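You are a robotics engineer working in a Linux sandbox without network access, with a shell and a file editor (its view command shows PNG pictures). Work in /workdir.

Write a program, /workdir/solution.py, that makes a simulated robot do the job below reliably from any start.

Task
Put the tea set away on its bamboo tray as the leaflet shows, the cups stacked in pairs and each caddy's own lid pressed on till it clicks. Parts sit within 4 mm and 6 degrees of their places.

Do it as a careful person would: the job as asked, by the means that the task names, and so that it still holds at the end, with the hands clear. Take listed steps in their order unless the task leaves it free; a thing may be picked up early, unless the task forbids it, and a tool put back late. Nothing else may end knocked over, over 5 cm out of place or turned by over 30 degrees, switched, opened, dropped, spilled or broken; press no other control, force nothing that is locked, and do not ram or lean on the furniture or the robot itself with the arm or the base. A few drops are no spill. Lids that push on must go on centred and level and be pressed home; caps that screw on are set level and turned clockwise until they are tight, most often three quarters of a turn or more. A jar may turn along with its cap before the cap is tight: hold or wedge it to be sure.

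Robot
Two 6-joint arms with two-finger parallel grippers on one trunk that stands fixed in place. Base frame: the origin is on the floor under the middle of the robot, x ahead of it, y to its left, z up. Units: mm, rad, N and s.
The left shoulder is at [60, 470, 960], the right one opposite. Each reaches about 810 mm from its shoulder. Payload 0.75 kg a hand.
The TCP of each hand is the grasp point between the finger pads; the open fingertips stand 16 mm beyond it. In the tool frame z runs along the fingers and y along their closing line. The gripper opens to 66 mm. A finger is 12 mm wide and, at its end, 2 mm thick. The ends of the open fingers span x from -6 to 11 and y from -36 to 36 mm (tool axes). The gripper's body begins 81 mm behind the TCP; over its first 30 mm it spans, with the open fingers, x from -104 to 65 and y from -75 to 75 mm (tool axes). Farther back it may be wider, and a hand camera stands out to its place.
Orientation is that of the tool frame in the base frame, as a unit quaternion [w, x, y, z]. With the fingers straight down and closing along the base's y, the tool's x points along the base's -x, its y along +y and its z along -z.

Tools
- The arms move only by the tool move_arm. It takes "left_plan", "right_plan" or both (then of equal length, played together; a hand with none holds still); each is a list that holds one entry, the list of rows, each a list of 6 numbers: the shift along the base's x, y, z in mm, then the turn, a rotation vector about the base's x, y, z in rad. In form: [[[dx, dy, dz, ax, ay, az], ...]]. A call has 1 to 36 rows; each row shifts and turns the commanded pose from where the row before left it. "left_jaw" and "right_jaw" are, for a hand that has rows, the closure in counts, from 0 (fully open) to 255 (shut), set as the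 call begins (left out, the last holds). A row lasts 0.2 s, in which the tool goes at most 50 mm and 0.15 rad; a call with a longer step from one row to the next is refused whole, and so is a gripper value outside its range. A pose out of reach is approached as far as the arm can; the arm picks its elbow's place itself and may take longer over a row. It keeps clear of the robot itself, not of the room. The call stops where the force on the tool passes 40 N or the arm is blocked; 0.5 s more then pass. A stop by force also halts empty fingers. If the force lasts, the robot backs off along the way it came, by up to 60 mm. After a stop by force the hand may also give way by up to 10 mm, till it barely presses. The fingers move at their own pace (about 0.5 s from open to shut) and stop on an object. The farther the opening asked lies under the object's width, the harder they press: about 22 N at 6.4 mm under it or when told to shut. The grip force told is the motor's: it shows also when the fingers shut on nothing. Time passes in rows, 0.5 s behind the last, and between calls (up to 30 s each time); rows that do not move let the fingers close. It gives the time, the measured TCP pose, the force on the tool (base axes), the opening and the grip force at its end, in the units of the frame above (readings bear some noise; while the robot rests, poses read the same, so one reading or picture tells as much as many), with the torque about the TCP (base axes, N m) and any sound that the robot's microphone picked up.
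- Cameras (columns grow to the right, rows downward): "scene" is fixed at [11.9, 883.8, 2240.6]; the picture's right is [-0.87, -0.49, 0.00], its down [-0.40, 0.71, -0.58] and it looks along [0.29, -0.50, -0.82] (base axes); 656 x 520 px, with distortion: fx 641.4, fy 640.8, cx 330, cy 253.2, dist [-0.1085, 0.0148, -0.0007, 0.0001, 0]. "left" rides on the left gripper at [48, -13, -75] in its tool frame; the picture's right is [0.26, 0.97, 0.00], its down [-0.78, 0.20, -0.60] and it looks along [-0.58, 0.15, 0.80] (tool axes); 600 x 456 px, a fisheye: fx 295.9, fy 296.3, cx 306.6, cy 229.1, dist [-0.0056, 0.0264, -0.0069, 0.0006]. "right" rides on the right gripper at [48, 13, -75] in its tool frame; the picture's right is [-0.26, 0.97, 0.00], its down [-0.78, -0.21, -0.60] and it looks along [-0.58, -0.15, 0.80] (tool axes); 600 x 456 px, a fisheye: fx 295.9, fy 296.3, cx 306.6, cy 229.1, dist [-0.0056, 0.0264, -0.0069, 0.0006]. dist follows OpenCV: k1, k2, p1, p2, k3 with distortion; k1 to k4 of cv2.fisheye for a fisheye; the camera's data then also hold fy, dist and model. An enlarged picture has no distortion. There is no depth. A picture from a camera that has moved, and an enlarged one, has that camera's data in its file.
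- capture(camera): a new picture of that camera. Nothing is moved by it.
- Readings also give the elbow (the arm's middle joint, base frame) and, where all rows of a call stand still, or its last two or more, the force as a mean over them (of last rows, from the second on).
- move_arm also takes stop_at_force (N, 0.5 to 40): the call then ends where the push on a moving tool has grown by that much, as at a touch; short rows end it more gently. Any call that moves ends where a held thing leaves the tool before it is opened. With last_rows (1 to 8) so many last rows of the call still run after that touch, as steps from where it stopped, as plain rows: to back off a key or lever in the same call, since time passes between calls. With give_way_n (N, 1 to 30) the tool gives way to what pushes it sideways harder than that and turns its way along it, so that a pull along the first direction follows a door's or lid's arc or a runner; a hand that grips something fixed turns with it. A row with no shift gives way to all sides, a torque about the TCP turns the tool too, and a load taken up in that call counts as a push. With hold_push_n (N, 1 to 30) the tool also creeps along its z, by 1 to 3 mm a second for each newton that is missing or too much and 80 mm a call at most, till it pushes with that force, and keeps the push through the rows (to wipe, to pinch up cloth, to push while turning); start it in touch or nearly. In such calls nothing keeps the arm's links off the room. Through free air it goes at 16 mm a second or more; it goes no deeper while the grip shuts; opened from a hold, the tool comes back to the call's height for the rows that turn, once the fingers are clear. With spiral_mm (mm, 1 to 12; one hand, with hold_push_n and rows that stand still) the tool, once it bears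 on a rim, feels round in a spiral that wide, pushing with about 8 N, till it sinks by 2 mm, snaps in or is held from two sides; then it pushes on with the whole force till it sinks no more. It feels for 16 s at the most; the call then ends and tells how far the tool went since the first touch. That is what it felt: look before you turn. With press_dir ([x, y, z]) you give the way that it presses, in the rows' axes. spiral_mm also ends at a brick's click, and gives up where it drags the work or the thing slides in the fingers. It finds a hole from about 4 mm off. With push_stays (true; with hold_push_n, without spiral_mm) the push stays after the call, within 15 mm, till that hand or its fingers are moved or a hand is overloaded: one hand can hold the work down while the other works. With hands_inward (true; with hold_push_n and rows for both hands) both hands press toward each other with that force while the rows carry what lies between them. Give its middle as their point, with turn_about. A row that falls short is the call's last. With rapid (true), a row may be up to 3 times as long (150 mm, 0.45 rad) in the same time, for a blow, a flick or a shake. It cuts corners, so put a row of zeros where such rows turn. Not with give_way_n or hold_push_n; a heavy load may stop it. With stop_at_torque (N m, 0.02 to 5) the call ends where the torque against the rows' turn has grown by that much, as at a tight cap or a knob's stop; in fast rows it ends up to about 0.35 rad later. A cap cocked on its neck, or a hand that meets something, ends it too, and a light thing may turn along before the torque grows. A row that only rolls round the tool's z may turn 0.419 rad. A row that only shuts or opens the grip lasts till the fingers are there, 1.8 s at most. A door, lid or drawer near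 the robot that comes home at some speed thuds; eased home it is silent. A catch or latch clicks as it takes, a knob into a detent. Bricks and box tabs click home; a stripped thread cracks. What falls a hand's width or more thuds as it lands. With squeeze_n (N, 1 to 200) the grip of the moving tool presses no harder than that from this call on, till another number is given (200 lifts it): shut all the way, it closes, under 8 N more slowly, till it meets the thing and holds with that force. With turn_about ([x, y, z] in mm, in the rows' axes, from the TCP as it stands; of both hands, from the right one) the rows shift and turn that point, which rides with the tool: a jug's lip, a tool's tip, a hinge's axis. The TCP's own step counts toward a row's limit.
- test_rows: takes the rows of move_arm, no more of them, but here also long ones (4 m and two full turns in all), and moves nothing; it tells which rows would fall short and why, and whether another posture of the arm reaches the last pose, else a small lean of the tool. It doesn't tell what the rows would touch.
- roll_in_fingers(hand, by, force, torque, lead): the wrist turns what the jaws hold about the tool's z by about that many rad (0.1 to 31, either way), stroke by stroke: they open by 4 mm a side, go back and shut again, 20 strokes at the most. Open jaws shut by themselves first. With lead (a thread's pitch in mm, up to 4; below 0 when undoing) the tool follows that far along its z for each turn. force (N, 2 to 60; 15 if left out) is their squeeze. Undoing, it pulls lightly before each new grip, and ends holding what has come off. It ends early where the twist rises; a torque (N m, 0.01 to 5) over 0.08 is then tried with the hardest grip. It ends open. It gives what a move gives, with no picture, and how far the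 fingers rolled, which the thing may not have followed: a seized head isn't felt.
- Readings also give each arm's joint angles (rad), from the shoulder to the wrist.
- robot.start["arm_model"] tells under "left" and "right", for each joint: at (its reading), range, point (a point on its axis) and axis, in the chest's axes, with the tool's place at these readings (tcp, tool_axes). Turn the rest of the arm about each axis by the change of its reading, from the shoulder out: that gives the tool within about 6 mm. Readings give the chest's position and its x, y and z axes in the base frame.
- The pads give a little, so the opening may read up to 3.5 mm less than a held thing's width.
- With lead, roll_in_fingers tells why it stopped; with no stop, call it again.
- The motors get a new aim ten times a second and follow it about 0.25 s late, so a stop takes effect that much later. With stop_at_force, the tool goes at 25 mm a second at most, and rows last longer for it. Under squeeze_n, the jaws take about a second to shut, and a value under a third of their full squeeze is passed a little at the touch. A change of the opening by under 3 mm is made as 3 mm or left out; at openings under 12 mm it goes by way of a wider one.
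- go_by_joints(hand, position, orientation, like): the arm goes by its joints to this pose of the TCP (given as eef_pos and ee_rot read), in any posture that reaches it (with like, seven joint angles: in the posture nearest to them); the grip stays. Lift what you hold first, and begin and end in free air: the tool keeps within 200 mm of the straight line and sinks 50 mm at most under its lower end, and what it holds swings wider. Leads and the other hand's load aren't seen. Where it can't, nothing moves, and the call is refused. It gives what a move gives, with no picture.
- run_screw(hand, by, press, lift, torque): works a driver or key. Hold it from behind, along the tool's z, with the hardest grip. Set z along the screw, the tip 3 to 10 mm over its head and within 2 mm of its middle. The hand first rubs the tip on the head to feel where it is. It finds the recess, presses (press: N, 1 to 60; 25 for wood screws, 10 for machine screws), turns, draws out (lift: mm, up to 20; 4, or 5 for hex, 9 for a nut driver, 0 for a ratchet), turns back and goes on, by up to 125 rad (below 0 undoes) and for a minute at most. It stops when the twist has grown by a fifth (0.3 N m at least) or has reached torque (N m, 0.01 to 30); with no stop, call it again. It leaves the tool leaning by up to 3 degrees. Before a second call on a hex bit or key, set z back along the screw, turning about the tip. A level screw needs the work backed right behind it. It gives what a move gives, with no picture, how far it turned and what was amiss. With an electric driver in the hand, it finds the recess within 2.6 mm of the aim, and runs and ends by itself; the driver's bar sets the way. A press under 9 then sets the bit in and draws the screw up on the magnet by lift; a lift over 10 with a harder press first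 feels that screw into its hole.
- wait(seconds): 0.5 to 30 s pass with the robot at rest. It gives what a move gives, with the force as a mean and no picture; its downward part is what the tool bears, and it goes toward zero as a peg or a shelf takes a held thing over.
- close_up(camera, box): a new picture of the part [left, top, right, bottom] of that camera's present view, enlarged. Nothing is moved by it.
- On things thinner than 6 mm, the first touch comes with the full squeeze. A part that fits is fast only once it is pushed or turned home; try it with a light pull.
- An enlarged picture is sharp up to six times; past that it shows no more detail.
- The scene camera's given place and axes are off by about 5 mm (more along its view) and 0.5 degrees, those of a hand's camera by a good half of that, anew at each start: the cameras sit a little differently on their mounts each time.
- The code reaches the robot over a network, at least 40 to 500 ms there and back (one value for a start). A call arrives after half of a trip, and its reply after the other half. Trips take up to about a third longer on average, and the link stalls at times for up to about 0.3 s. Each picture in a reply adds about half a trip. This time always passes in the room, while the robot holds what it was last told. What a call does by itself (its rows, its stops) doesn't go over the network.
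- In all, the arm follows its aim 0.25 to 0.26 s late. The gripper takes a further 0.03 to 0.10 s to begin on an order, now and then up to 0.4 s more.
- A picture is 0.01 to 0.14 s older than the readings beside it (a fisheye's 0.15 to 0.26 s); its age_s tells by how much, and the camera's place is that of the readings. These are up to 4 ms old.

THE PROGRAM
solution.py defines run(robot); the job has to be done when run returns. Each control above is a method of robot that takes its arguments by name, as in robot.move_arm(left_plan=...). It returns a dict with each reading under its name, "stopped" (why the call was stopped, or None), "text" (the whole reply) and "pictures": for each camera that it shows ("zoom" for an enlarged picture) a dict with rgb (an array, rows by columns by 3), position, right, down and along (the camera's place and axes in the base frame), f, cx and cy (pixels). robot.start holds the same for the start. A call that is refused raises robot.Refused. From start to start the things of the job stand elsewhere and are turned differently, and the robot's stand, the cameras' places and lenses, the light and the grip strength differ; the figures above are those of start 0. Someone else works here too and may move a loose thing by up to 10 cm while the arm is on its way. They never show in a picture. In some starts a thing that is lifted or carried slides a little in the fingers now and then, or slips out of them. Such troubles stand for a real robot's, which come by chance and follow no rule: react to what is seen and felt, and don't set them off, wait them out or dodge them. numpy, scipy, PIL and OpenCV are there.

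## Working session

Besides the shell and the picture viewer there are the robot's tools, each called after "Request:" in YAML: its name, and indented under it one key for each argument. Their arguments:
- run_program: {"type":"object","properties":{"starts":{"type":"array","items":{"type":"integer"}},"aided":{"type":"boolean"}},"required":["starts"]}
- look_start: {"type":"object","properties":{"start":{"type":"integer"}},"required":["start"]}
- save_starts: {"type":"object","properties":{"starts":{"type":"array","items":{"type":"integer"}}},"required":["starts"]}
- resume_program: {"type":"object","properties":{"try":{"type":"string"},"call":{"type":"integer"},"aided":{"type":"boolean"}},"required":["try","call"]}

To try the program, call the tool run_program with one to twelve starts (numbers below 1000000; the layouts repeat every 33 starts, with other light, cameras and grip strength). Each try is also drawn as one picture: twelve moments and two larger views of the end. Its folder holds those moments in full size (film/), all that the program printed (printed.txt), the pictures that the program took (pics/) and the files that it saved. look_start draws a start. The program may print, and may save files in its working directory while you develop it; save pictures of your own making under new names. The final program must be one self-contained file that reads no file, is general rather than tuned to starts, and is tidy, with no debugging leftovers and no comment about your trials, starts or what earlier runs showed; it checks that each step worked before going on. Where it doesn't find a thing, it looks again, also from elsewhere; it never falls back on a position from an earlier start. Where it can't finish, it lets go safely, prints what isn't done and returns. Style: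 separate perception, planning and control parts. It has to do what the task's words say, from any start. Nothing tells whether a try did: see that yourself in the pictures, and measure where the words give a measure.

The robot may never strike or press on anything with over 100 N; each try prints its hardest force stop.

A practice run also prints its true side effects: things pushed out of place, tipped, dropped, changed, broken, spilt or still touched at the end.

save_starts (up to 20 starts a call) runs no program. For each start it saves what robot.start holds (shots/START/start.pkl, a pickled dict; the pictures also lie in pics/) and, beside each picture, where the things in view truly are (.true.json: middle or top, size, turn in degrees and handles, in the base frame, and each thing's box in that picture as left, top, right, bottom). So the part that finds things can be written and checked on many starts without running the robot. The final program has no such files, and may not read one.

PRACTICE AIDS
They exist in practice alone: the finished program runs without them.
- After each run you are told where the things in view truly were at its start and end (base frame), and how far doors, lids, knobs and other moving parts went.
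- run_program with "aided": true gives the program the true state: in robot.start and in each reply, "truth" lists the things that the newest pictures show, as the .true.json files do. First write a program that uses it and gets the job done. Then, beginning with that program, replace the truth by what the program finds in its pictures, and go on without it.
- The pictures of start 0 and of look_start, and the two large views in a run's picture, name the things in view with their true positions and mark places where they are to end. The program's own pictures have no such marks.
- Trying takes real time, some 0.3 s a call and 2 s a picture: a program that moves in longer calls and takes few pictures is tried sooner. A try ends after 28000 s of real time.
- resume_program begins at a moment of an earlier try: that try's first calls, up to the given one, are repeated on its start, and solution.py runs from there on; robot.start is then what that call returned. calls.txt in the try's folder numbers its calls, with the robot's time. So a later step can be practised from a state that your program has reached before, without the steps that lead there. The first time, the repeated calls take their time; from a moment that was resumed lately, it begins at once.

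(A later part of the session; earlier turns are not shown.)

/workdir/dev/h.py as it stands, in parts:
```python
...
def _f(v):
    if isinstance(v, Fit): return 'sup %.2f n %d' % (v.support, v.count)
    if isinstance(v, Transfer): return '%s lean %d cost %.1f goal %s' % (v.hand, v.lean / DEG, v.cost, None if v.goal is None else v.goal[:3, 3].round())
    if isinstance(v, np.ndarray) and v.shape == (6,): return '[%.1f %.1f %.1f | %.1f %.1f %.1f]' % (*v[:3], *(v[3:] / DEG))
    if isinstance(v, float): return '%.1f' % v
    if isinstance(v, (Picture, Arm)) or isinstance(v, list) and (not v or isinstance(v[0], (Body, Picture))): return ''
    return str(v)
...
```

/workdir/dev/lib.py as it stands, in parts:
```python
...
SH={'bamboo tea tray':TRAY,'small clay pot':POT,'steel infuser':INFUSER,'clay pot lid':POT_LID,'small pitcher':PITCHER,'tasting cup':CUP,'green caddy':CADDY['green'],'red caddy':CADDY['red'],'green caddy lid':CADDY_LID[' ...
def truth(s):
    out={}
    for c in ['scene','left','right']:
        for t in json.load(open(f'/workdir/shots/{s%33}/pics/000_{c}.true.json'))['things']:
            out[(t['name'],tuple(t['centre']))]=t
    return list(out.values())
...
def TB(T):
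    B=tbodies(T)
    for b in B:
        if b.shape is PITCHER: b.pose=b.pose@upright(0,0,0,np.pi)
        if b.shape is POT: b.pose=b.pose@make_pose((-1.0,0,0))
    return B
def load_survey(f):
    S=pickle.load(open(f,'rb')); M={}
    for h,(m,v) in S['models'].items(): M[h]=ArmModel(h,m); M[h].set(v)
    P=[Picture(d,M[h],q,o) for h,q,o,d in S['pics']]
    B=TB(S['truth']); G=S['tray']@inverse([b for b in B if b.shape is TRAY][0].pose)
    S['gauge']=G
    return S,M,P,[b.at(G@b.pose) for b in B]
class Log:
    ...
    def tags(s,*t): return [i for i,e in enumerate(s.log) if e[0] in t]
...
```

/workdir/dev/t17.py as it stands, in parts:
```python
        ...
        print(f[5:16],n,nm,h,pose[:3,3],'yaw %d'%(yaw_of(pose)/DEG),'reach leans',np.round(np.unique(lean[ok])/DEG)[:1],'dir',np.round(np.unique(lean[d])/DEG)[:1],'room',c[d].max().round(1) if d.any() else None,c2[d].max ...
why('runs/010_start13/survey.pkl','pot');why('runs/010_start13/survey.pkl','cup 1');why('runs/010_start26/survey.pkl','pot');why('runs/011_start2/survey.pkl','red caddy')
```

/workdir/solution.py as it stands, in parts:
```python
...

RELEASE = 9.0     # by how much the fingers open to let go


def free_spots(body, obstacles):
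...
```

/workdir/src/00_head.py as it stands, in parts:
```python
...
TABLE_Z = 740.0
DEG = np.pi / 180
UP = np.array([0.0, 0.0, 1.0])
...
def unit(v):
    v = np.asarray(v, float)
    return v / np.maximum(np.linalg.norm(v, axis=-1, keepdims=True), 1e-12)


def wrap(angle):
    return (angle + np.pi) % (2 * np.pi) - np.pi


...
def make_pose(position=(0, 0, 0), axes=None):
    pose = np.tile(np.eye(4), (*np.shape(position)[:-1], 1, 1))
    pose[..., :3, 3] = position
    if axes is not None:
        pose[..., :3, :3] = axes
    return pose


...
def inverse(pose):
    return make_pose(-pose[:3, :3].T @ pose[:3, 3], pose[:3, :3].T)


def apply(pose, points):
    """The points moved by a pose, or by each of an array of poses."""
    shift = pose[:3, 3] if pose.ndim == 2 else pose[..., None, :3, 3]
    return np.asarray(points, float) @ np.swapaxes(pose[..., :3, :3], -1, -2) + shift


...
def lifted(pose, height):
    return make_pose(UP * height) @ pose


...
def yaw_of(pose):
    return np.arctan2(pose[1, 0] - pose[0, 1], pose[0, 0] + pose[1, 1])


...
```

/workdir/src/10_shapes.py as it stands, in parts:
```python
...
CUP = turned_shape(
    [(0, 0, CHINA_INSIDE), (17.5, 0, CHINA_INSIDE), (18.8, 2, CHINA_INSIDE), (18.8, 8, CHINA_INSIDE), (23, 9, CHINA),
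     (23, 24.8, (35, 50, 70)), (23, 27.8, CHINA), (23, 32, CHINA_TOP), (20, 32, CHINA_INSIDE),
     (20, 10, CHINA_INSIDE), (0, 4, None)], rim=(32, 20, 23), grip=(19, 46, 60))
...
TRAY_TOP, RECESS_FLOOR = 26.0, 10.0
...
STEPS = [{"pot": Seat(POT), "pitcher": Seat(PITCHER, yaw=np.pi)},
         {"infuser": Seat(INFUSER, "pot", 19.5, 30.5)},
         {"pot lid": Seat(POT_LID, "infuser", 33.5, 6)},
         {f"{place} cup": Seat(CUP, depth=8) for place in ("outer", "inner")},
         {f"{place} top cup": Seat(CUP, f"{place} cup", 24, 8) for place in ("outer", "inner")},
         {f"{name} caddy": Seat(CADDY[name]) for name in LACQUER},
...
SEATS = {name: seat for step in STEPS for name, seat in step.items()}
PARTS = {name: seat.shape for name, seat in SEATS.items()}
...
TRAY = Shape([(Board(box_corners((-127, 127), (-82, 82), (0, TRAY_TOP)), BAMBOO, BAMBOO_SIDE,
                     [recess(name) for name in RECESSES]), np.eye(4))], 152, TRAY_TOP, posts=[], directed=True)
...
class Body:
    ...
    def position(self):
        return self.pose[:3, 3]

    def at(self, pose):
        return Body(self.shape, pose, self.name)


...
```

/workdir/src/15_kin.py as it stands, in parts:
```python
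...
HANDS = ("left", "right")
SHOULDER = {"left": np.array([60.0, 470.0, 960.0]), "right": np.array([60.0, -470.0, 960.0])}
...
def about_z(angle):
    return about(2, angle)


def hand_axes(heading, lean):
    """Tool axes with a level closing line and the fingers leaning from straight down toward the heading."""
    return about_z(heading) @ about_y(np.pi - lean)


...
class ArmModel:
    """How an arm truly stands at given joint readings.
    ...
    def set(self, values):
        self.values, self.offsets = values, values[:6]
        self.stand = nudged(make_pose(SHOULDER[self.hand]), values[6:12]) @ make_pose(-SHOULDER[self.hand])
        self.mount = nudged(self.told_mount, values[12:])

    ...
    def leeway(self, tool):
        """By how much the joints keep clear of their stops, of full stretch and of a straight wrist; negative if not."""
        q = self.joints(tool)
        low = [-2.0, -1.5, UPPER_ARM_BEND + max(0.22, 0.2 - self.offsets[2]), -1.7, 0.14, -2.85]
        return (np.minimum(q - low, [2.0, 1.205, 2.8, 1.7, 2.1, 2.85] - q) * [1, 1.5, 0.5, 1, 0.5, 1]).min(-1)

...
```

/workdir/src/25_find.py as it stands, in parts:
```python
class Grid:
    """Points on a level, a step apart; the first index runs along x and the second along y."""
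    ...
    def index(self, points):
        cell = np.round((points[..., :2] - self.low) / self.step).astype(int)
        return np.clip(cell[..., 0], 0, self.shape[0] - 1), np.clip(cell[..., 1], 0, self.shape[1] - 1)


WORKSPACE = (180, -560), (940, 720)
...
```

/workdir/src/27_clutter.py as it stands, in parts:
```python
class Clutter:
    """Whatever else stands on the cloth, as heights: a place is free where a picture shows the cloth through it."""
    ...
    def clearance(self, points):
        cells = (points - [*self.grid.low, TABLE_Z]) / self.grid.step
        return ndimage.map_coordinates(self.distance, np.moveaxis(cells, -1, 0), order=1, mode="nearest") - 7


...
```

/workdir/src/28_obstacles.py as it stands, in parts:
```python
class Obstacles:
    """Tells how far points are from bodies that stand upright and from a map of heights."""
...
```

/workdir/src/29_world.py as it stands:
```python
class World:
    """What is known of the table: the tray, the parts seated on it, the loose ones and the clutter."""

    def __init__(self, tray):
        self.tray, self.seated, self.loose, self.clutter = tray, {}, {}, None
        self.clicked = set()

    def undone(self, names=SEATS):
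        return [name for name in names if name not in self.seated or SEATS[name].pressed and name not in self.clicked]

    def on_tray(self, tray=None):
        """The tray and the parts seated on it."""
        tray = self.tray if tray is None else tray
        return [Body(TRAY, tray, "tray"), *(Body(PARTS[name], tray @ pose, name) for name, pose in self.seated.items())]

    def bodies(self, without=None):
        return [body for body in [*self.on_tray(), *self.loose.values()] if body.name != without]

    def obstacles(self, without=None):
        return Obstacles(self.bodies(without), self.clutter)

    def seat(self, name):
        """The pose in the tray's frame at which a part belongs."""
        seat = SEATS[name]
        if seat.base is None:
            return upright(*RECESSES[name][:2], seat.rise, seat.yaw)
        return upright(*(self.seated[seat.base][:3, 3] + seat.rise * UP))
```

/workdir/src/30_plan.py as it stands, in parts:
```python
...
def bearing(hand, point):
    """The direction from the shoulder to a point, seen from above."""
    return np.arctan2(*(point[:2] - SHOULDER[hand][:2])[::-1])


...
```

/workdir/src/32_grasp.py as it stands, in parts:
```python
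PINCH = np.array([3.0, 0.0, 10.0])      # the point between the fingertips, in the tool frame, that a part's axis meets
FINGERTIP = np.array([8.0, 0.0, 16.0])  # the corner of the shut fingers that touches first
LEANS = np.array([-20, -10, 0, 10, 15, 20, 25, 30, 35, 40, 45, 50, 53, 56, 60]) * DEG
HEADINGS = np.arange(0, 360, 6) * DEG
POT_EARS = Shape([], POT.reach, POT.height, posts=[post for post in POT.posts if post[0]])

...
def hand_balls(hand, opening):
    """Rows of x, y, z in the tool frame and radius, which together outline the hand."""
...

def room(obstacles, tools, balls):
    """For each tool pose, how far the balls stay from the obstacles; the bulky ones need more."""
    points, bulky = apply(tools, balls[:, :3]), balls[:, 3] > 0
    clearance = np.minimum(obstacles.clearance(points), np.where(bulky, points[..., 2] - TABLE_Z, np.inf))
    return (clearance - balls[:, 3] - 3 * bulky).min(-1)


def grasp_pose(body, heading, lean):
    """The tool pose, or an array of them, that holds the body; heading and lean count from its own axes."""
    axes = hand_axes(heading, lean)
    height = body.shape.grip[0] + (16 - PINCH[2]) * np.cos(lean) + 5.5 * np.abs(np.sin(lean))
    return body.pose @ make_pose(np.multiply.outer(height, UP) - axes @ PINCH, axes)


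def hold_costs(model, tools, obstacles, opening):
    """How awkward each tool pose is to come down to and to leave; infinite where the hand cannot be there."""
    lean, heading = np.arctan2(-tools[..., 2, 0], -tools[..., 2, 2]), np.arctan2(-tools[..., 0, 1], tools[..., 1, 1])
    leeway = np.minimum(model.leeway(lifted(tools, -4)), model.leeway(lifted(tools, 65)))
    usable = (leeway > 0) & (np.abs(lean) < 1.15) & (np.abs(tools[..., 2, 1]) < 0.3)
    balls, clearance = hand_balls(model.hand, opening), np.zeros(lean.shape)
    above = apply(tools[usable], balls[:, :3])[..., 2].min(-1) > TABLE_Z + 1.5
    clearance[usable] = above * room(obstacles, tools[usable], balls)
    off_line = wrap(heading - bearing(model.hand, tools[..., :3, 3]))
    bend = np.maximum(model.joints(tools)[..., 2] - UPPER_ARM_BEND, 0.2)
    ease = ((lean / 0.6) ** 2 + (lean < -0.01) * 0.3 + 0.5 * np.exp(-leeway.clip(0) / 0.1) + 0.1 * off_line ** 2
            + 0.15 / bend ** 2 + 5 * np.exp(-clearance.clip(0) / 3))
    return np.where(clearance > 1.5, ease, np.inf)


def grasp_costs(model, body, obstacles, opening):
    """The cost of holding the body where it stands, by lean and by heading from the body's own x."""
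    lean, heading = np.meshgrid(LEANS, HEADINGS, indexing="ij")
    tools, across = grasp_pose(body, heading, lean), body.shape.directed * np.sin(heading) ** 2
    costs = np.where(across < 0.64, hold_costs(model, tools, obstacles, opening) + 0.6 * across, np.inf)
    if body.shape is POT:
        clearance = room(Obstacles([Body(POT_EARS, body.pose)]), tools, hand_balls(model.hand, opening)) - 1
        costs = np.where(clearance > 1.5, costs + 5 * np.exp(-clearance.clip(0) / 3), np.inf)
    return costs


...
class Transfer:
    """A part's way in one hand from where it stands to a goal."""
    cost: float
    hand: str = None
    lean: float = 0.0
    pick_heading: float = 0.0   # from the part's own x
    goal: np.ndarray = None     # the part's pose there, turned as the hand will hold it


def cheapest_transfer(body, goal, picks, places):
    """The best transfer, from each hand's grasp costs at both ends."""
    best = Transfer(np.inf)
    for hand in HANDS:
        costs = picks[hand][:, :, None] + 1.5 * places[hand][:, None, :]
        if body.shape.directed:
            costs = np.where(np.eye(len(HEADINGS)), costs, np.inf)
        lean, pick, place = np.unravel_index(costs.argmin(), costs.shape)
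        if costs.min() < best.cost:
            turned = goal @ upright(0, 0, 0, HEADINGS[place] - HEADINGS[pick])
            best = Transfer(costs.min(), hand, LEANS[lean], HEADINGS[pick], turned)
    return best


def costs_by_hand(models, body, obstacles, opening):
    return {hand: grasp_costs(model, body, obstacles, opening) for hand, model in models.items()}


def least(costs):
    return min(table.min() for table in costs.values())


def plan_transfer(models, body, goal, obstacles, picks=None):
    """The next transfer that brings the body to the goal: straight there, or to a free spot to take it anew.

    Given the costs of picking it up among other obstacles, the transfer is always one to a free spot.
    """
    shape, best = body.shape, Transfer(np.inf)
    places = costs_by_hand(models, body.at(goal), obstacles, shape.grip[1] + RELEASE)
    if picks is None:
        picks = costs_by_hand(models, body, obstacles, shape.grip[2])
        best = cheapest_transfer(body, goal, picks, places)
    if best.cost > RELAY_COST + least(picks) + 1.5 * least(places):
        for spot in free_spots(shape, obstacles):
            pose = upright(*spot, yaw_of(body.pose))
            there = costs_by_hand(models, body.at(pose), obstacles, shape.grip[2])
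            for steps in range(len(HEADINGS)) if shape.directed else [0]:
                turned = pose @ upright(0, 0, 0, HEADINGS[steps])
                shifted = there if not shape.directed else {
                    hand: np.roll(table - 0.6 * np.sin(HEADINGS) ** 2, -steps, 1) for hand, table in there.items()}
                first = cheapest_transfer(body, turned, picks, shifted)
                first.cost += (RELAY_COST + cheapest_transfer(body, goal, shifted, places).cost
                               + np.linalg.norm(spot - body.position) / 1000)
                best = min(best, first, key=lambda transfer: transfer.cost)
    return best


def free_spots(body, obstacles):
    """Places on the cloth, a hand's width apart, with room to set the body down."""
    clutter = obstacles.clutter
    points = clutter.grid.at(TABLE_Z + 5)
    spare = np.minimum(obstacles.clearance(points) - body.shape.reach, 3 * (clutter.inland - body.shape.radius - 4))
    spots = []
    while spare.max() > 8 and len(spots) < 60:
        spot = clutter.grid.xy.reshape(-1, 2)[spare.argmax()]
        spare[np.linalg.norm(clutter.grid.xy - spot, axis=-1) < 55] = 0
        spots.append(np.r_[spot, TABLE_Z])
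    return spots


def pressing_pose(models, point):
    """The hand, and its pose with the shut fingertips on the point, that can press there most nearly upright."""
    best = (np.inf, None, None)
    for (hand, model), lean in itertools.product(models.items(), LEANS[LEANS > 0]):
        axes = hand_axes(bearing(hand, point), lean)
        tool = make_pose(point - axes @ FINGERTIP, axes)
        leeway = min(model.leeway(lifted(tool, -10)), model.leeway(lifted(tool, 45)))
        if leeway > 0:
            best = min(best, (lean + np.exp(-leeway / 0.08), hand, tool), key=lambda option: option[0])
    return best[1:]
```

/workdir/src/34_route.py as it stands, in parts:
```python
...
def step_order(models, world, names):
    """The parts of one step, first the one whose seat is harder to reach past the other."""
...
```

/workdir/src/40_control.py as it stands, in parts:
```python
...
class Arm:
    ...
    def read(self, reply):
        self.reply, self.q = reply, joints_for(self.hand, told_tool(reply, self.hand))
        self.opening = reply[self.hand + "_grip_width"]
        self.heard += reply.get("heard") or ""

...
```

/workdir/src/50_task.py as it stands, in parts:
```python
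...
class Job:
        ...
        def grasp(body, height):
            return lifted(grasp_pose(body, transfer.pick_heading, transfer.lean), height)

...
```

```bash
cd /workdir && python - <<'E'
s=open('src/32_grasp.py').read()
s=s.replace('''def grasp_costs(model, body, obstacles, opening):
    """The cost of holding the body where it stands, by lean and by heading from the body's own x."""
    lean, heading = np.meshgrid(LEANS, HEADINGS, indexing="ij")
    tools, across = grasp_pose(body, heading, lean), body.shape.directed * np.sin(heading) ** 2
''','''def all_grasps(body):
    """Tool poses that hold the body, by lean and by heading."""
    return grasp_pose(body, *np.meshgrid(HEADINGS, LEANS))


def grasp_costs(model, body, obstacles, opening):
    """The cost of each of the body's grasps; the fingers keep off its handle, spout or lip."""
    tools, across = all_grasps(body), body.shape.directed * np.sin(HEADINGS) ** 2
''')
s=s.replace('''            there = costs_by_hand(models, body.at(pose), obstacles, shape.grip[2])
''','''            there = {hand: hold_costs(model, all_grasps(body.at(pose)), obstacles, shape.grip[2])
                     for hand, model in models.items()}
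''')
s=s.replace('''                shifted = there if not shape.directed else {
                    hand: np.roll(table - 0.6 * np.sin(HEADINGS) ** 2, -steps, 1) for hand, table in there.items()}
''','''                shifted = {hand: np.roll(table, -steps, 1) for hand, table in there.items()}
''')
s=s.replace('''def free_spots(body, obstacles):
    """Places on the cloth, a hand's width apart, with room to set the body down."""''','''def plan_rescue(models, world):
    """A loose part that would be hemmed in by the time of its turn, and a transfer that takes it to a free spot."""
    for name, body in world.loose.items():
        last = [other for other in SEATS if PARTS[other] is body.shape][-1]
        later = world.ahead(last)
        hemmed = Obstacles([other for other in later.bodies() if other is not body], world.clutter)
        picks = costs_by_hand(models, body, world.obstacles(name), body.shape.grip[2])
        if least(costs_by_hand(models, body, hemmed, body.shape.grip[2])) > least(picks) + 2:
            goal = later.tray @ later.seat(last)
            transfer = plan_transfer(models, body, goal, hemmed, picks)
            if transfer.cost < plan_transfer(models, body, goal, hemmed).cost:
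                return name, transfer
    return None, None


def plan_set_down(model, load, tool, obstacles):
    """The pose on a free spot, near the tool if it can be, in which the hand can leave its load however it holds it."""
    below = np.r_[apply(tool, load.position)[:2], TABLE_Z]
    spots = free_spots(load.shape, obstacles)
    if spare_room(load.shape, obstacles)[obstacles.clutter.grid.index(below)] > 2:
        spots.append(below)
    best = (np.inf, None)
    for spot in spots:
        goals = make_pose(np.tile(spot, (len(HEADINGS), 1)), about_z(HEADINGS))
        costs = hold_costs(model, goals @ inverse(load.pose), obstacles, load.shape.grip[1] + RELEASE)
        best = min(best, (costs.min() + np.linalg.norm(spot - below) / 60, goals[costs.argmin()]), key=lambda pair: pair[0])
    return best[1]


def spare_room(shape, obstacles):
    """For each place on the cloth, how much room would be left round a part that stood there."""
    clutter = obstacles.clutter
    return np.minimum(obstacles.clearance(clutter.grid.at(TABLE_Z + 5)) - shape.reach, 3 * (clutter.inland - shape.radius - 4))


def free_spots(shape, obstacles):
    """Places on the cloth, a hand's width apart, with room to set a part down."""''')
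s=s.replace('''    clutter = obstacles.clutter
    points = clutter.grid.at(TABLE_Z + 5)
    spare = np.minimum(obstacles.clearance(points) - body.shape.reach, 3 * (clutter.inland - body.shape.radius - 4))
    spots = []
    while spare.max() > 8 and len(spots) < 60:
        spot = clutter.grid.xy.reshape(-1, 2)[spare.argmax()]
        spare[np.linalg.norm(clutter.grid.xy - spot, axis=-1) < 55] = 0
''','''    places, spare, spots = obstacles.clutter.grid.xy, spare_room(shape, obstacles), []
    while spare.max() > 8 and len(spots) < 60:
        spot = places.reshape(-1, 2)[spare.argmax()]
        spare[np.linalg.norm(places - spot, axis=-1) < 55] = 0
''')
s=s.replace('''POT_EARS =''','''RELEASE = 9.0                           # by how much the fingers open to let go
RELAY_COST = 3.0                        # of setting a part down on the way and taking it anew
POT_EARS =''')
open('src/32_grasp.py','w').write(s)

s=open('src/30_plan.py').read()
s=s.replace('''    return np.arctan2(*(point[:2] - SHOULDER[hand][:2])[::-1])''','''    return np.arctan2(point[..., 1] - SHOULDER[hand][1], point[..., 0] - SHOULDER[hand][0])''')
s+='''

def tray_views(model, tray, random):
    """Tool poses from which the camera looks down on each half of the tray."""
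    views = []
    for middle in apply(tray, [(-45, 0, TRAY_TOP), (45, 0, TRAY_TOP)]):
        options = []
        for _ in range(60):
            axes = hand_axes(bearing(model.hand, middle) + random.uniform(-1, 1), random.uniform(0, 45) * DEG)
            sight = axes @ unit([random.uniform(-0.45, -0.2), 0, 1])
            tool = make_pose(middle - random.uniform(215, 260) * sight - axes @ model.mount[:3, 3], axes)
            if tool[2, 3] > TABLE_Z + 140 and model.leeway(tool) > 0.02:
                options.append((abs(sight[2] + 0.94), tool))
        views += [tool for _, tool in sorted(options, key=lambda option: option[0])[:1]]
    return views
'''
open('src/30_plan.py','w').write(s)

s=open('src/29_world.py').read()
s=s.replace('''        self.clicked = set()
''','''        self.clicked = set()    # the lids that were heard to click
        self.taken = []         # spots on the cloth that turned out not to be free
''')
s=s.replace('''        return Obstacles(self.bodies(without), self.clutter)
''','''        return Obstacles(self.bodies(without) + self.taken, self.clutter)
''')
s+='''
    def ahead(self, name):
        """The world with every other seat filled, up to the end of this part's step."""
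        later = copy.copy(self)
        later.seated = dict(self.seated)
        for step in STEPS:
            later.seated.update({other: later.seat(other) for other in self.undone(step) if other != name})
            if name in step:
                return later
'''
open('src/29_world.py','w').write(s)
E
cat > dev/t40.py <<'E'
exec(open('/workdir/dev/lib.py').read())
# offline: whole plan on the true layouts, with the other things as boxes
L=Log('017_start0')
class BoxClutter(Clutter):
    def __init__(s,T):
        s.grid=g=Grid(*WORKSPACE,6); h=np.zeros(g.shape)
        for t in T:
            if t['name'] in SH or t['foot_top_z'][0]<730: continue
            d=np.abs((g.xy-t['centre'][:2])@about_z(t['yaw']*DEG)[:2,:2]); m=(d<np.array(t['size'][:2])/2+3).all(-1)
            h[m]=np.maximum(h[m],t['foot_top_z'][1]-740)
        s.heights=h; s.inland=np.minimum(np.minimum(g.xy[...,0]-250,760-g.xy[...,0]),480-np.abs(g.xy[...,1])).clip(0)
        s.distance=ndimage.distance_transform_edt(np.arange(0,360,6)>=h[...,None])*6
def world_of(s):
    T=truth(s); B=TB(T); w=World([b for b in B if b.shape is TRAY][0].pose); w.clutter=BoxClutter(T)
    for b in B:
        if b.shape is not TRAY:
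            n=next(n for n in PARTS if PARTS[n] is b.shape and n not in w.loose); w.loose[n]=Body(b.shape,b.pose,n)
    return w
if __name__=='__main__':
  for s in map(int,sys.argv[1:]):
    w=world_of(s); M={h:ArmModel(h,L.mounts[h]) for h in HANDS}; out=[]; t0=time.time()
    for _ in range(4):
        n,tr=plan_rescue(M,w)
        if n is None: break
        out.append('RESCUE %s %s->%s %.1f'%(n,w.loose[n].position[:2].round(),tr.goal[:2,3].round(),tr.cost)); w.loose[n]=w.loose[n].at(tr.goal)
    for step in STEPS:
        for n in step_order(M,w,list(step)):
            goal=w.tray@w.seat(n); alike=[o for o in w.loose if PARTS[o] is PARTS[n]]
            o=min(alike,key=lambda o:plan_transfer(M,w.loose[o],goal,w.obstacles(o)).cost) if len(alike)>1 else alike[0]
            b=w.loose.pop(o)
            if n in w.loose: w.loose[o]=Body(b.shape,w.loose.pop(n).pose,o)
            txt=''
            for k in range(3):
                tr=plan_transfer(M,b,goal,w.obstacles())
                txt+='%s%d'%(tr.hand[0],tr.lean/DEG+.5) if tr.hand else 'FAIL '+n
                if k==0: c=tr.cost
                if not tr.hand or tr.goal[2,3]>745: break
                b=b.at(tr.goal)
            out.append('%s(%.0f)'%(txt,min(c,99))); w.seated[n]=w.seat(n)
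    print(s,' '.join(out),'%.0fs'%(time.time()-t0),flush=True)
E
(python dev/t40.py $(seq 0 2 32) > view/p0.txt 2>&1 & python dev/t40.py $(seq 1 2 31) > view/p1.txt 2>&1; wait); sort -n view/p0.txt view/p1.txt
```

```text
0 l20l35(10) l0r15(5) l35(6) l35(4) l15(4) r15(4) l15(1) r15(1) r20(1) r0(0) r10(2) r0(2) 17s
1 l25(4) r25(2) l25(5) l25(3) l10(3) r10(3) l10(1) r35(6) r0(0) r0(0) r0(2) r10(2) 14s
2 l0(2) l20(2) l10(3) l0(1) r10(3) r15(4) l15(1) r10(1) r40(4) r25(3) l40(6) r25(4) 7s
3 l25(4) l0r25(7) l25(4) l25(3) l10(3) l15(4) l20(2) r0l10(4) r15(1) r20(2) r15(3) r10(2) 19s
4 l20l25(8) l10(1) l25(4) l25(3) r20(4) r35(7) r30(3) r20(2) l30(3) r10l20(6) r45(7) r0l20(7) 20s
5 l30(5) l10(2) l30(5) l30(3) l20(5) l10(4) l20(2) l15(2) l30(3) r25(2) r30(5) r25(4) 6s
6 l25(3) l0r30(7) l20(4) r10l25(6) l10(3) l20(4) r30(3) r0l10(4) r20(2) r25(2) r20(3) r10(2) 33s
7 l20(3) l40(5) l20(4) l20(2) l0(3) l10(4) l15(1) l15(1) r30(3) l30(3) r25(4) r15(3) 6s
8 l15l20(7) l0r15(5) l20(4) l20(2) l0(3) l10(4) l20(2) r15(2) l30(3) r10(1) r20(4) r0(2) 17s
9 l0l35(9) l0r20(5) l35(6) l35(4) l15(4) r15(4) l15(1) r15(1) r10(1) r0(0) r10(2) r30(4) 24s
10 l10r15(7) r25(4) l30(5) r15(2) r10(3) r0(3) l10(1) r15(1) r0(0) r0(0) r15(3) r0(2) 18s
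11 l15(2) l25r20(8) l15(3) l15(2) l0(3) l10(4) l15(1) r15(1) r15(1) r10(1) r10(2) r10(2) 15s
12 l0l30(8) l0r20(5) l30(5) l30(4) l10(4) r10(4) r20(2) r10(1) r0(0) r0(1) r15(2) r0(2) 19s
13 l30l30(12) l10(1) l30(5) l30(3) r45(8) FAIL inner cup(99) l0r45(9) l40(5) r20l25(8) l40(5) l40(6) r10l20(7) 47s
14 l25(4) l0r10(5) l25(5) l30(4) l10(3) r10(4) l10(1) r10(1) r0(0) r25(2) r0(2) r0(2) 15s
15 l35(6) l10r15(5) r30(5) l35(4) l15(4) r10(4) l15(1) r10(1) r0(0) r0(1) r10(2) r10(2) 13s
16 l10l30(9) r40(6) l30(5) l30(4) l10(4) r10(3) l15(1) r10(1) r0(0) r10(1) r0(2) r0(2) 23s
17 l15(4) l40(5) l20(4) l20(2) l0(3) l10(4) l10(1) r15(2) r30(4) r0(0) r10(2) r0(2) 18s
18 l20(3) l0r10(5) l20(4) l20(2) l0(3) r10(4) l10(1) r10(1) r10(1) r0(0) r-19(5) r0(2) 15s
19 l10(2) l30(5) l10(3) l10(1) l0(3) l0(3) l0(1) r40(5) r15(1) r25(3) l10(2) r15(3) 14s
20 l25(5) l10r10(5) l20(4) l20(2) l0(3) r10(3) l0(1) r10(1) r15(1) r0(1) r0(2) r0(2) 13s
21 l20(3) l40(5) l20(4) l20(2) l0(3) l10(4) l20(2) r0l10(4) r15(1) r10(1) r15(3) r10(2) 21s
22 l40(7) l0r30(7) l40(7) l40(5) l20(4) r20(5) l20(2) r25(3) r15(1) r10(1) r15(3) r10(2) 12s
23 l10(2) l20(2) l10(3) l10(1) l0(3) l0(3) l0(0) r0l0(4) r25(2) l15(1) r0l10(6) r25(4) 23s
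24 l0r45(11) l0r15(5) l35(6) l35(4) l20(4) l15(4) r30(3) r15l15(6) r15(1) r10(1) r15(3) r10(2) 28s
25 l25r20(9) r25(4) l40(7) l40(5) r10(4) r0(3) r10(1) r30(3) r0(0) r30(3) r0(2) r0(2) 19s
26 l56l25(15) l0r25(6) l25(5) l25(3) l10(3) l15(4) l15(2) r35(4) r15(1) r10(1) r15(3) r10(2) 23s
27 l10l20(7) l45(6) l20(4) l20(2) l0(3) l10(4) l10(1) r20(2) r10(1) r10(1) r15(2) r10(2) 16s
28 l0(1) l10(1) l10(3) l30(4) l0(3) l0(3) l0(0) l0(0) r35(4) l20(2) l25(4) l10(2) 10s
29 l25(3) l10r10(5) l20(4) l25(2) l10(3) r10(4) l10(1) r25(2) r10(1) r0(0) r10(2) r0(2) 14s
30 l10r10(6) l0r30(6) l20(4) r15(2) r0(3) r0(3) r0(0) r30(3) r20(2) r10(1) r10(2) r20(3) 16s
31 l10r25(8) l0r10(5) r35(6) l45(6) l20(4) r10(4) l20(2) r10(1) r0(0) r0(0) r0(2) r0(2) 21s
32 l10r40(10) l25(3) l50(9) l50(7) l45(8) l30(5) l45(6) r0l30(6) r35(4) r35(4) r35(6) r30(5) 35s
```

```bash
cd /workdir && cat > dev/t41.py <<'E'
__name__='x'; exec(open('/workdir/dev/t40.py').read())
w=world_of(13); M={h:ArmModel(h,L.mounts[h]) for h in HANDS}; print(w.tray[:3,3],yaw_of(w.tray)/DEG)
for n in ('pot','pitcher','infuser','pot lid'): w.seated[n]=w.seat(n); del w.loose[n]
for n in ('outer cup','inner cup'):
    print(n,(w.tray@w.seat(n))[:3,3])
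    for o in ([],[Body(CUP,w.tray@w.seat('outer cup' if n=='inner cup' else 'inner cup'))]):
        for op in (55,52,50):
            c=costs_by_hand(M,Body(CUP,w.tray@w.seat(n)),Obstacles(w.bodies()+o,w.clutter),op); print('  ',len(o),op,{h:(t.min().round(1),int(LEANS[t.min(1).argmin()]/DEG+.5),int(np.isfinite(t).sum())) for h,t in c.items()})
for n,b in w.loose.items():
    if b.shape is CUP: print(n,b.position,least(costs_by_hand(M,b,w.obstacles(n),60)))
L=Log('017_start1'); v=L[L.tags('stock')[-1]]; P=v[0]; M={p.model.hand:p.model for p in P}
w=World(v[1][0].pose); w.loose={b.name:b for b in v[1][1:]}; w.clutter=Clutter(P,w.bodies()); print([ (n,b.position[:2].round()) for n,b in w.loose.items() if b.shape is CUP])
for n,b in w.loose.items():
    if b.shape is CUP:
        later=w.ahead('inner top cup'); print(n,least(costs_by_hand(M,b,w.obstacles(n),60)),least(costs_by_hand(M,b,Obstacles([o for o in later.bodies() if o is not b],w.clutter),60)))
print(plan_rescue(M,w))
E
python dev/t41.py; grep -v "^ " runs/017_start1/notes.txt | tail -n 4
```

```text
[578.  63. 740.] 96.0
outer cup [631.2  -22.21 750.  ]
   0 55 {'left': (np.float64(inf), -19, 0), 'right': (np.float64(4.3), 45, 6)}
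   0 52 {'left': (np.float64(inf), -19, 0), 'right': (np.float64(4.3), 45, 6)}
   0 50 {'left': (np.float64(inf), -19, 0), 'right': (np.float64(4.3), 45, 8)}
   1 55 {'left': (np.float64(inf), -19, 0), 'right': (np.float64(4.3), 45, 6)}
   1 52 {'left': (np.float64(inf), -19, 0), 'right': (np.float64(4.3), 45, 6)}
   1 50 {'left': (np.float64(inf), -19, 0), 'right': (np.float64(4.3), 45, 8)}
inner cup [624.64  40.15 750.  ]
   0 55 {'left': (np.float64(inf), -19, 0), 'right': (np.float64(inf), -19, 0)}
   0 52 {'left': (np.float64(inf), -19, 0), 'right': (np.float64(inf), -19, 0)}
   0 50 {'left': (np.float64(inf), -19, 0), 'right': (np.float64(inf), -19, 0)}
   1 55 {'left': (np.float64(inf), -19, 0), 'right': (np.float64(inf), -19, 0)}
   1 52 {'left': (np.float64(inf), -19, 0), 'right': (np.float64(inf), -19, 0)}
   1 50 {'left': (np.float64(inf), -19, 0), 'right': (np.float64(inf), -19, 0)}
outer cup [593. 265. 740.] 0.2639169297623837
inner cup [396. -36. 740.] 0.22154451812527687
outer top cup [401. 354. 740.] 0.08087168494908578
inner top cup [ 295. -138.  740.] 0.07746411879224879
[('outer cup', array([ 367., -151.])), ('inner cup', array([331.,  47.])), ('outer top cup', array([335., 261.])), ('inner top cup', array([629., -72.]))]
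outer cup 0.08389319741602516 0.08389319741602516
inner cup 0.11809947744354946 0.11809947744354946
outer top cup 0.08213319573299133 0.08213319573299133
inner top cup 1.6484927579518802 inf
('inner top cup', Transfer(cost=np.float64(7.681410380131082), hand='right', lean=np.float64(0.6108652381980153), pick_heading=np.float64(0.5235987755982988), goal=array([[   0.87,   -0.5 ,    0.  ,  474.  ],
       [   0.5 ,    0.87,    0.  , -332.  ],
       [   0.  ,    0.  ,    1.  ,  740.  ],
       [   0.  ,    0.  ,    0.  ,    1.  ]])))
119 #238 plan inner top cup None lean 0 cost inf goal None
Traceback (most recent call last):
<run_path>.GivenUp: no hand can bring the inner top cup to its place
```

View /workdir/shots/13/pics/000_scene.png

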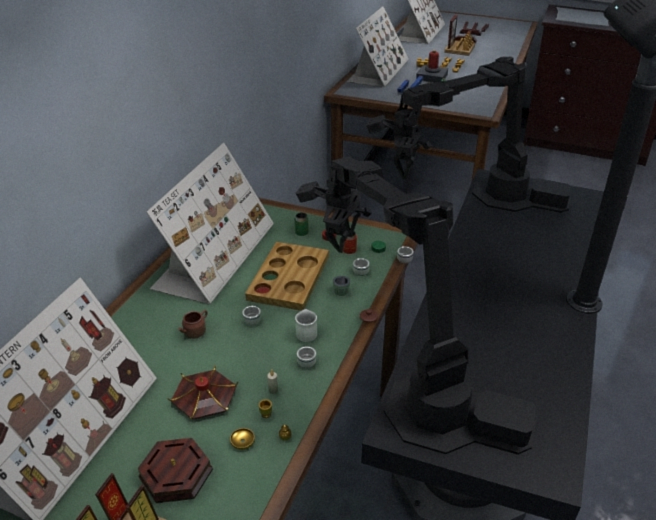

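```bash
cd /workdir && cat > dev/t42.py <<'E'
__name__='x'; exec(open('/workdir/dev/t40.py').read())
S,M,P,B=load_survey('runs/010_start13/survey.pkl')
w=World(B[[b.shape for b in B].index(TRAY)].pose)
for b in B:
    if b.shape is not TRAY:
        n=next(n for n in PARTS if PARTS[n] is b.shape and n not in w.loose); w.loose[n]=Body(b.shape,b.pose,n)
w.clutter=Clutter(P,w.bodies())
for n in ('pot','pitcher','infuser','pot lid'): w.seated[n]=w.seat(n); del w.loose[n]
w0=world_of(13); N={h:ArmModel(h,L.mounts[h]) for h in HANDS}
for MM,cl,tr in ((M,w.clutter,w.tray),(N,None,w0.tray)):
  w.tray=tr
  for n in ('outer cup','inner cup'):
    for o in ([],[Body(CUP,w.tray@w.seat('outer cup' if n=='inner cup' else 'inner cup'))]):
        c=costs_by_hand(MM,Body(CUP,w.tray@w.seat(n)),Obstacles(w.on_tray()+o,cl),55); print(n,len(o),{h:(float(t.min().round(1)),int(LEANS[t.min(1).argmin()]/DEG+.5),int((HEADINGS[t.min(0).argmin()]+yaw_of(tr))/DEG%360),int(np.isfinite(t).sum())) for h,t in c.items()})
E
python dev/t42.py
```

```text
outer cup 0 {'left': (inf, -19, 95, 0), 'right': (4.6, 45, 47, 4)}
outer cup 1 {'left': (inf, -19, 95, 0), 'right': (4.6, 45, 47, 4)}
inner cup 0 {'left': (inf, -19, 95, 0), 'right': (inf, -19, 95, 0)}
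inner cup 1 {'left': (inf, -19, 95, 0), 'right': (inf, -19, 95, 0)}
outer cup 0 {'left': (inf, -19, 96, 0), 'right': (4.3, 45, 47, 6)}
outer cup 1 {'left': (inf, -19, 96, 0), 'right': (4.3, 45, 47, 6)}
inner cup 0 {'left': (inf, -19, 96, 0), 'right': (inf, -19, 96, 0)}
inner cup 1 {'left': (inf, -19, 96, 0), 'right': (inf, -19, 96, 0)}
```

```bash
cd /workdir && cat >> dev/t42.py <<'E'
body=Body(CUP,w.tray@w.seat('inner cup')); ob=Obstacles(w.on_tray()); 
for h in HANDS:
    m=N[h]; balls=hand_balls(h,55)
    for lean in (35,40,45,50,56,60):
        row=[]
        for hd in (range(-84,13,8) if h=='left' else range(10,80,8)):
            t=grasp_pose(body,hd*DEG-yaw_of(w.tray),lean*DEG); lw=min(m.leeway(lifted(t,-4)),m.leeway(lifted(t,65)))
            p=apply(t,balls[:,:3]); c=ob.clearance(p)-balls[:,3]-3*(balls[:,3]>0); k=c.argmin()
            row.append('%4d:%s'%(hd,'    -    ' if lw<0 else '%3.0f@%-5s'%(c[k],int(balls[k,2]))))
        print(h[0],lean,''.join(row))
for s in range(33):
    t=[b for b in TB(truth(s)) if b.shape is TRAY][0].pose; print(s,t[:2,3].round(),round(yaw_of(t)/DEG),end=' | ')
E
python dev/t42.py | tail -13
```

```text
l 35  -84:    -     -76:    -     -68:    -     -60:    -     -52:    -     -44: -4@-81   -36: -2@-81   -28: -7@-40   -20:    -     -12:    -      -4:    -       4:    -      12:    -    
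l 40  -84:    -     -76:    -     -68:    -     -60:-11@-81   -52:-13@-81   -44:-13@-81   -36:-10@-81   -28: -8@-50   -20:-10@-40   -12:    -      -4:    -       4:    -      12:    -    
l 45  -84:    -     -76:    -     -68:    -     -60:-13@-81   -52:-20@-81   -44:-18@-81   -36:-13@-81   -28: -8@-40   -20:-13@-50   -12:-13@-50    -4:    -       4:    -      12:    -    
l 50  -84:    -     -76:    -     -68: -4@-95   -60:-19@-95   -52:-22@-81   -44:-19@-95   -36:-14@-95   -28: -8@-40   -20:-17@-50   -12:-17@-50    -4:-11@-89     4:    -      12:    -    
l 56  -84:    -     -76:    -     -68: -4@-95   -60:-19@-95   -52:-31@-95   -44:    -     -36:    -     -28: -9@-40   -20:-17@-50   -12:-18@-50    -4:-16@-62     4:    -      12:    -    
l 60  -84:    -     -76:    -     -68:-10@-89   -60:-19@-95   -52:    -     -44:    -     -36:    -     -28:    -     -20:-16@-50   -12:-19@-50    -4:-17@-62     4:    -      12:    -    
r 35   10:    -      18:    -      26:    -      34:    -      42:    -      50:    -      58:    -      66:    -      74:    -    
r 40   10:    -      18:    -      26:    -      34:    -      42:    -      50:    -      58:    -      66:    -      74:    -    
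r 45   10:    -      18:    -      26:    -      34:    -      42:    -      50:    -      58:    -      66:    -      74:    -    
r 50   10:    -      18:    -      26:    -      34:    -      42:    -      50:    -      58:    -      66:    -      74:    -    
r 56   10:    -      18:    -      26:    -      34:    -      42:    -      50:    -      58:    -      66:    -      74:    -    
r 60   10:    -      18:    -      26:    -      34:    -      42:    -      50:    -      58:    -      66:    -      74:    -    
0 [537. -55.] -91 | 1 [493. -55.] -90 | 2 [500.  45.] 1 | 3 [536.  11.] -93 | 4 [531.  19.] 81 | 5 [491.  43.] 179 | 6 [538.  23.] -90 | 7 [543.  45.] -90 | 8 [493.  -5.] -90 | 9 [543. -55.] -90 | 10 [459. -96.] -88 | 11 [493.  -2.] -80 | 12 [520. -65.] -84 | 13 [578.  63.] 96 | 14 [493. -55.] -90 | 15 [533. -74.] -85 | 16 [513. -67.] -88 | 17 [493.  -5.] -90 | 18 [482. -33.] -89 | 19 [521.  82.] -84 | 20 [465. -37.] -91 | 21 [517.  22.] -91 | 22 [581. -49.] -82 | 23 [522. 135.] -103 | 24 [541. -14.] -116 | 25 [ 512. -119.] -88 | 26 [541.  -6.] -87 | 27 [516.   6.] -84 | 28 [493. 195.] -90 | 29 [491. -35.] -90 | 30 [505. -72.] -2 | 31 [523. -93.] -105 | 32 [562.  11.] 179 | 
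```

```bash
cd /workdir && python - <<'E'
s=open('src/32_grasp.py').read()
s=s.replace('''LEANS = np.array([-20, -10, 0, 10, 15, 20, 25, 30, 35, 40, 45, 50, 53, 56, 60]) * DEG
''','''LEANS = np.array([-20, -10, 0, 10, 15, 20, 25, 30, 35, 40, 45, 50, 53, 56, 60, 27, 30, 33, 36, 40]) * DEG
SHALLOW = np.arange(len(LEANS))[:, None] >= 15   # the last leans go with a higher grip, for tight places
''')
a=s.index("def room("); b=s.index("def hold_costs(")
s=s[:a]+'''def room(obstacles, tools, balls):
    """For each tool pose, how far the balls stay from the obstacles; the bulky ones from the table too."""
    points, bulky = apply(tools, balls[:, :3]), balls[:, 3] > 0
    clearance = np.minimum(obstacles.clearance(points), np.where(bulky, points[..., 2] - TABLE_Z, np.inf)) - balls[:, 3]
    return np.where(bulky, np.maximum(clearance - 3, np.minimum(clearance + 1.5, 1.5 + clearance / 10)), clearance).min(-1)


@functools.lru_cache(maxsize=None)
def grasps(shape):
    """The tool poses, in the shape's own frame, that hold it: by lean and by heading."""
    heading, lean = np.meshgrid(HEADINGS, LEANS)
    axes, lowest = hand_axes(heading, lean), shape.grip[0] + SHALLOW * min(4, 0.3 * (shape.height - shape.grip[0]))
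    height = lowest + (16 - PINCH[2]) * np.cos(lean) + 5.5 * np.abs(np.sin(lean))
    return make_pose(np.multiply.outer(height, UP) - axes @ PINCH, axes)


'''+s[b:]
s=s.replace('''    return np.where(bulky, np.maximum(clearance - 3, np.minimum(clearance + 1.5, 1.5 + clearance / 10)), clearance).min(-1)
''','''    return np.where(bulky, 0.6 * clearance + 1, clearance).min(-1)
''').replace('''how far the balls stay from the obstacles; the bulky ones from the table too.''','''how far the balls stay from the obstacles; the bulky ones like more room, also from the table.''')
a=s.index("def all_grasps("); b=s.index("def grasp_costs(")
s=s[:a]+s[b:]
s=s.replace('''    tools, across = all_grasps(body), body.shape.directed * np.sin(HEADINGS) ** 2
    costs = np.where(across < 0.64, hold_costs(model, tools, obstacles, opening) + 0.6 * across, np.inf)''','''    tools, across = body.pose @ grasps(body.shape), body.shape.directed * np.sin(HEADINGS) ** 2
    costs = np.where(across < 0.64, hold_costs(model, tools, obstacles, opening) + 0.6 * across + SHALLOW, np.inf)''')
s=s.replace("all_grasps(body.at(pose))","pose @ grasps(shape)")
s=s.replace('''    lean: float = 0.0
    pick_heading: float = 0.0   # from the part's own x
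''','''    grasp: np.ndarray = None    # the tool's pose in the part's frame
''')
s=s.replace("Transfer(costs.min(), hand, LEANS[lean], HEADINGS[pick], turned)","Transfer(costs.min(), hand, grasps(body.shape)[lean, pick], turned)")
s=s.replace("itertools.product(models.items(), LEANS[LEANS > 0])","itertools.product(models.items(), np.arange(10, 61, 5) * DEG)")
open('src/32_grasp.py','w').write(s)
s=open('dev/h.py').read()
s=s.replace("v.lean / DEG","0 if v.grasp is None else round(np.arctan2(-v.grasp[2, 0], -v.grasp[2, 2]) / DEG)")
open('dev/h.py','w').write(s)
s=open('dev/t40.py').read()
s=s.replace("tr.lean/DEG+.5","round(np.arctan2(-tr.grasp[2,0],-tr.grasp[2,2])/DEG)")
open('dev/t40.py','w').write(s)
E
python dev/t42.py 2>&1| head -8; grep -n "room(" src/*.py
```

```text
outer cup 0 {'left': (inf, -19, 95, 0), 'right': (4.6, 45, 47, 4)}
outer cup 1 {'left': (inf, -19, 95, 0), 'right': (4.6, 45, 47, 4)}
inner cup 0 {'left': (inf, -19, 95, 0), 'right': (inf, -19, 95, 0)}
inner cup 1 {'left': (inf, -19, 95, 0), 'right': (inf, -19, 95, 0)}
outer cup 0 {'left': (inf, -19, 96, 0), 'right': (4.3, 45, 47, 6)}
outer cup 1 {'left': (inf, -19, 96, 0), 'right': (4.3, 45, 47, 6)}
inner cup 0 {'left': (inf, -19, 96, 0), 'right': (inf, -19, 96, 0)}
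inner cup 1 {'left': (inf, -19, 96, 0), 'right': (inf, -19, 96, 0)}
src/32_grasp.py:34:def room(obstacles, tools, balls):
src/32_grasp.py:57:    clearance[usable] = above * room(obstacles, tools[usable], balls)
src/32_grasp.py:70:        clearance = room(Obstacles([Body(POT_EARS, body.pose)]), tools, hand_balls(model.hand, opening)) - 1
src/32_grasp.py:150:    if spare_room(load.shape, obstacles)[obstacles.clutter.grid.index(below)] > 2:
src/32_grasp.py:160:def spare_room(shape, obstacles):
src/32_grasp.py:168:    places, spare, spots = obstacles.clutter.grid.xy, spare_room(shape, obstacles), []
src/34_route.py:19:        spare = min(room(obstacles, poses, balls).min() - 16, 300 * (model.leeway(poses).min() + 0.04))
```

```bash
cd /workdir && cat > dev/t43.py <<'E'
__name__='x'; exec(open('/workdir/dev/t40.py').read())
w=world_of(13); N={h:ArmModel(h,L.mounts[h]) for h in HANDS}
for n in ('pot','pitcher','infuser','pot lid'): w.seated[n]=w.seat(n); del w.loose[n]
body=Body(CUP,w.tray@w.seat('inner cup')); ob=Obstacles(w.on_tray()); m=N['left']; balls=hand_balls('left',55); T=body.pose@grasps(CUP)
for li in (7,8,9,15,16,17,18,19):
    row=[]
    for k in range(60):
        hd=wrap(HEADINGS[k]+yaw_of(w.tray))/DEG
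        if -62<hd<-15:
            t=T[li,k]; lw=min(m.leeway(lifted(t,-4)),m.leeway(lifted(t,65)))
            c=ob.clearance(apply(t,balls[:,:3]))-balls[:,3]; b=balls[:,3]>0
            row.append('%4d: %5.2f %4.1f %4.1f |'%(round(hd),lw,c[~b].min(),c[b].min()))
    print(round(LEANS[li]/DEG),''.join(row))
E
python dev/t43.py
```

```text
30  -60: -0.26  3.0  8.4 | -54: -0.26  3.0  7.1 | -48: -0.26  3.0  7.2 | -42: -0.26  3.0  7.4 | -36: -0.26 -1.2  9.1 | -30: -0.26 -5.3 13.6 | -24: -0.26 -5.3 16.2 | -18: -0.26 -4.3 15.8 |
35  -60: -0.14  3.0 -0.0 | -54: -0.05  3.0 -1.7 | -48: -0.00  3.0 -1.7 | -42:  0.02  3.0 -1.4 | -36:  0.03 -0.7  0.6 | -30:  0.02 -5.9  6.6 | -24: -0.02 -8.3 11.0 | -18: -0.08 -6.7  8.8 |
40  -60:  0.02  3.0 -7.8 | -54:  0.08  3.0 -10.3 | -48:  0.11  3.0 -10.3 | -42:  0.13  3.0 -10.3 | -36:  0.14 -0.2 -7.1 | -30:  0.13 -6.1  1.7 | -24:  0.10 -9.6  5.9 | -18:  0.06 -8.8  2.9 |
27  -60: -0.24  6.9 16.9 | -54: -0.24  6.9 15.9 | -48: -0.24  6.9 16.0 | -42: -0.24  4.2 16.3 | -36: -0.24  0.9 17.7 | -30: -0.24  0.9 21.2 | -24: -0.24  0.9 22.9 | -18: -0.24  0.9 22.9 |
30  -60: -0.25  6.9 11.9 | -54: -0.25  6.9 10.7 | -48: -0.25  6.9 10.8 | -42: -0.25  4.7 11.1 | -36: -0.25 -1.2 12.5 | -30: -0.25 -1.4 16.4 | -24: -0.25 -1.4 20.1 | -18: -0.25 -1.4 19.7 |
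33  -60: -0.27  6.9  6.8 | -54: -0.14  6.9  5.6 | -48: -0.07  6.9  5.6 | -42: -0.04  5.3  5.8 | -36: -0.03 -0.9  7.3 | -30: -0.05 -3.7 11.9 | -24: -0.09 -3.7 17.0 | -18: -0.21 -3.7 15.3 |
36  -60: -0.08  6.9  1.7 | -54: -0.00  6.9  0.4 | -48:  0.04  6.9  0.4 | -42:  0.06  6.0  0.5 | -36:  0.07 -0.6  2.1 | -30:  0.05 -6.0  7.6 | -24:  0.02 -6.1 13.3 | -18: -0.03 -6.1 11.2 |
40  -60:  0.03  6.9 -5.0 | -54:  0.09  6.9 -6.4 | -48:  0.12  6.9 -6.4 | -42:  0.14  5.6 -6.4 | -36:  0.15 -0.2 -4.6 | -30:  0.14 -6.1  2.9 | -24:  0.11 -9.5  9.2 | -18:  0.07 -8.8  6.1 |
```

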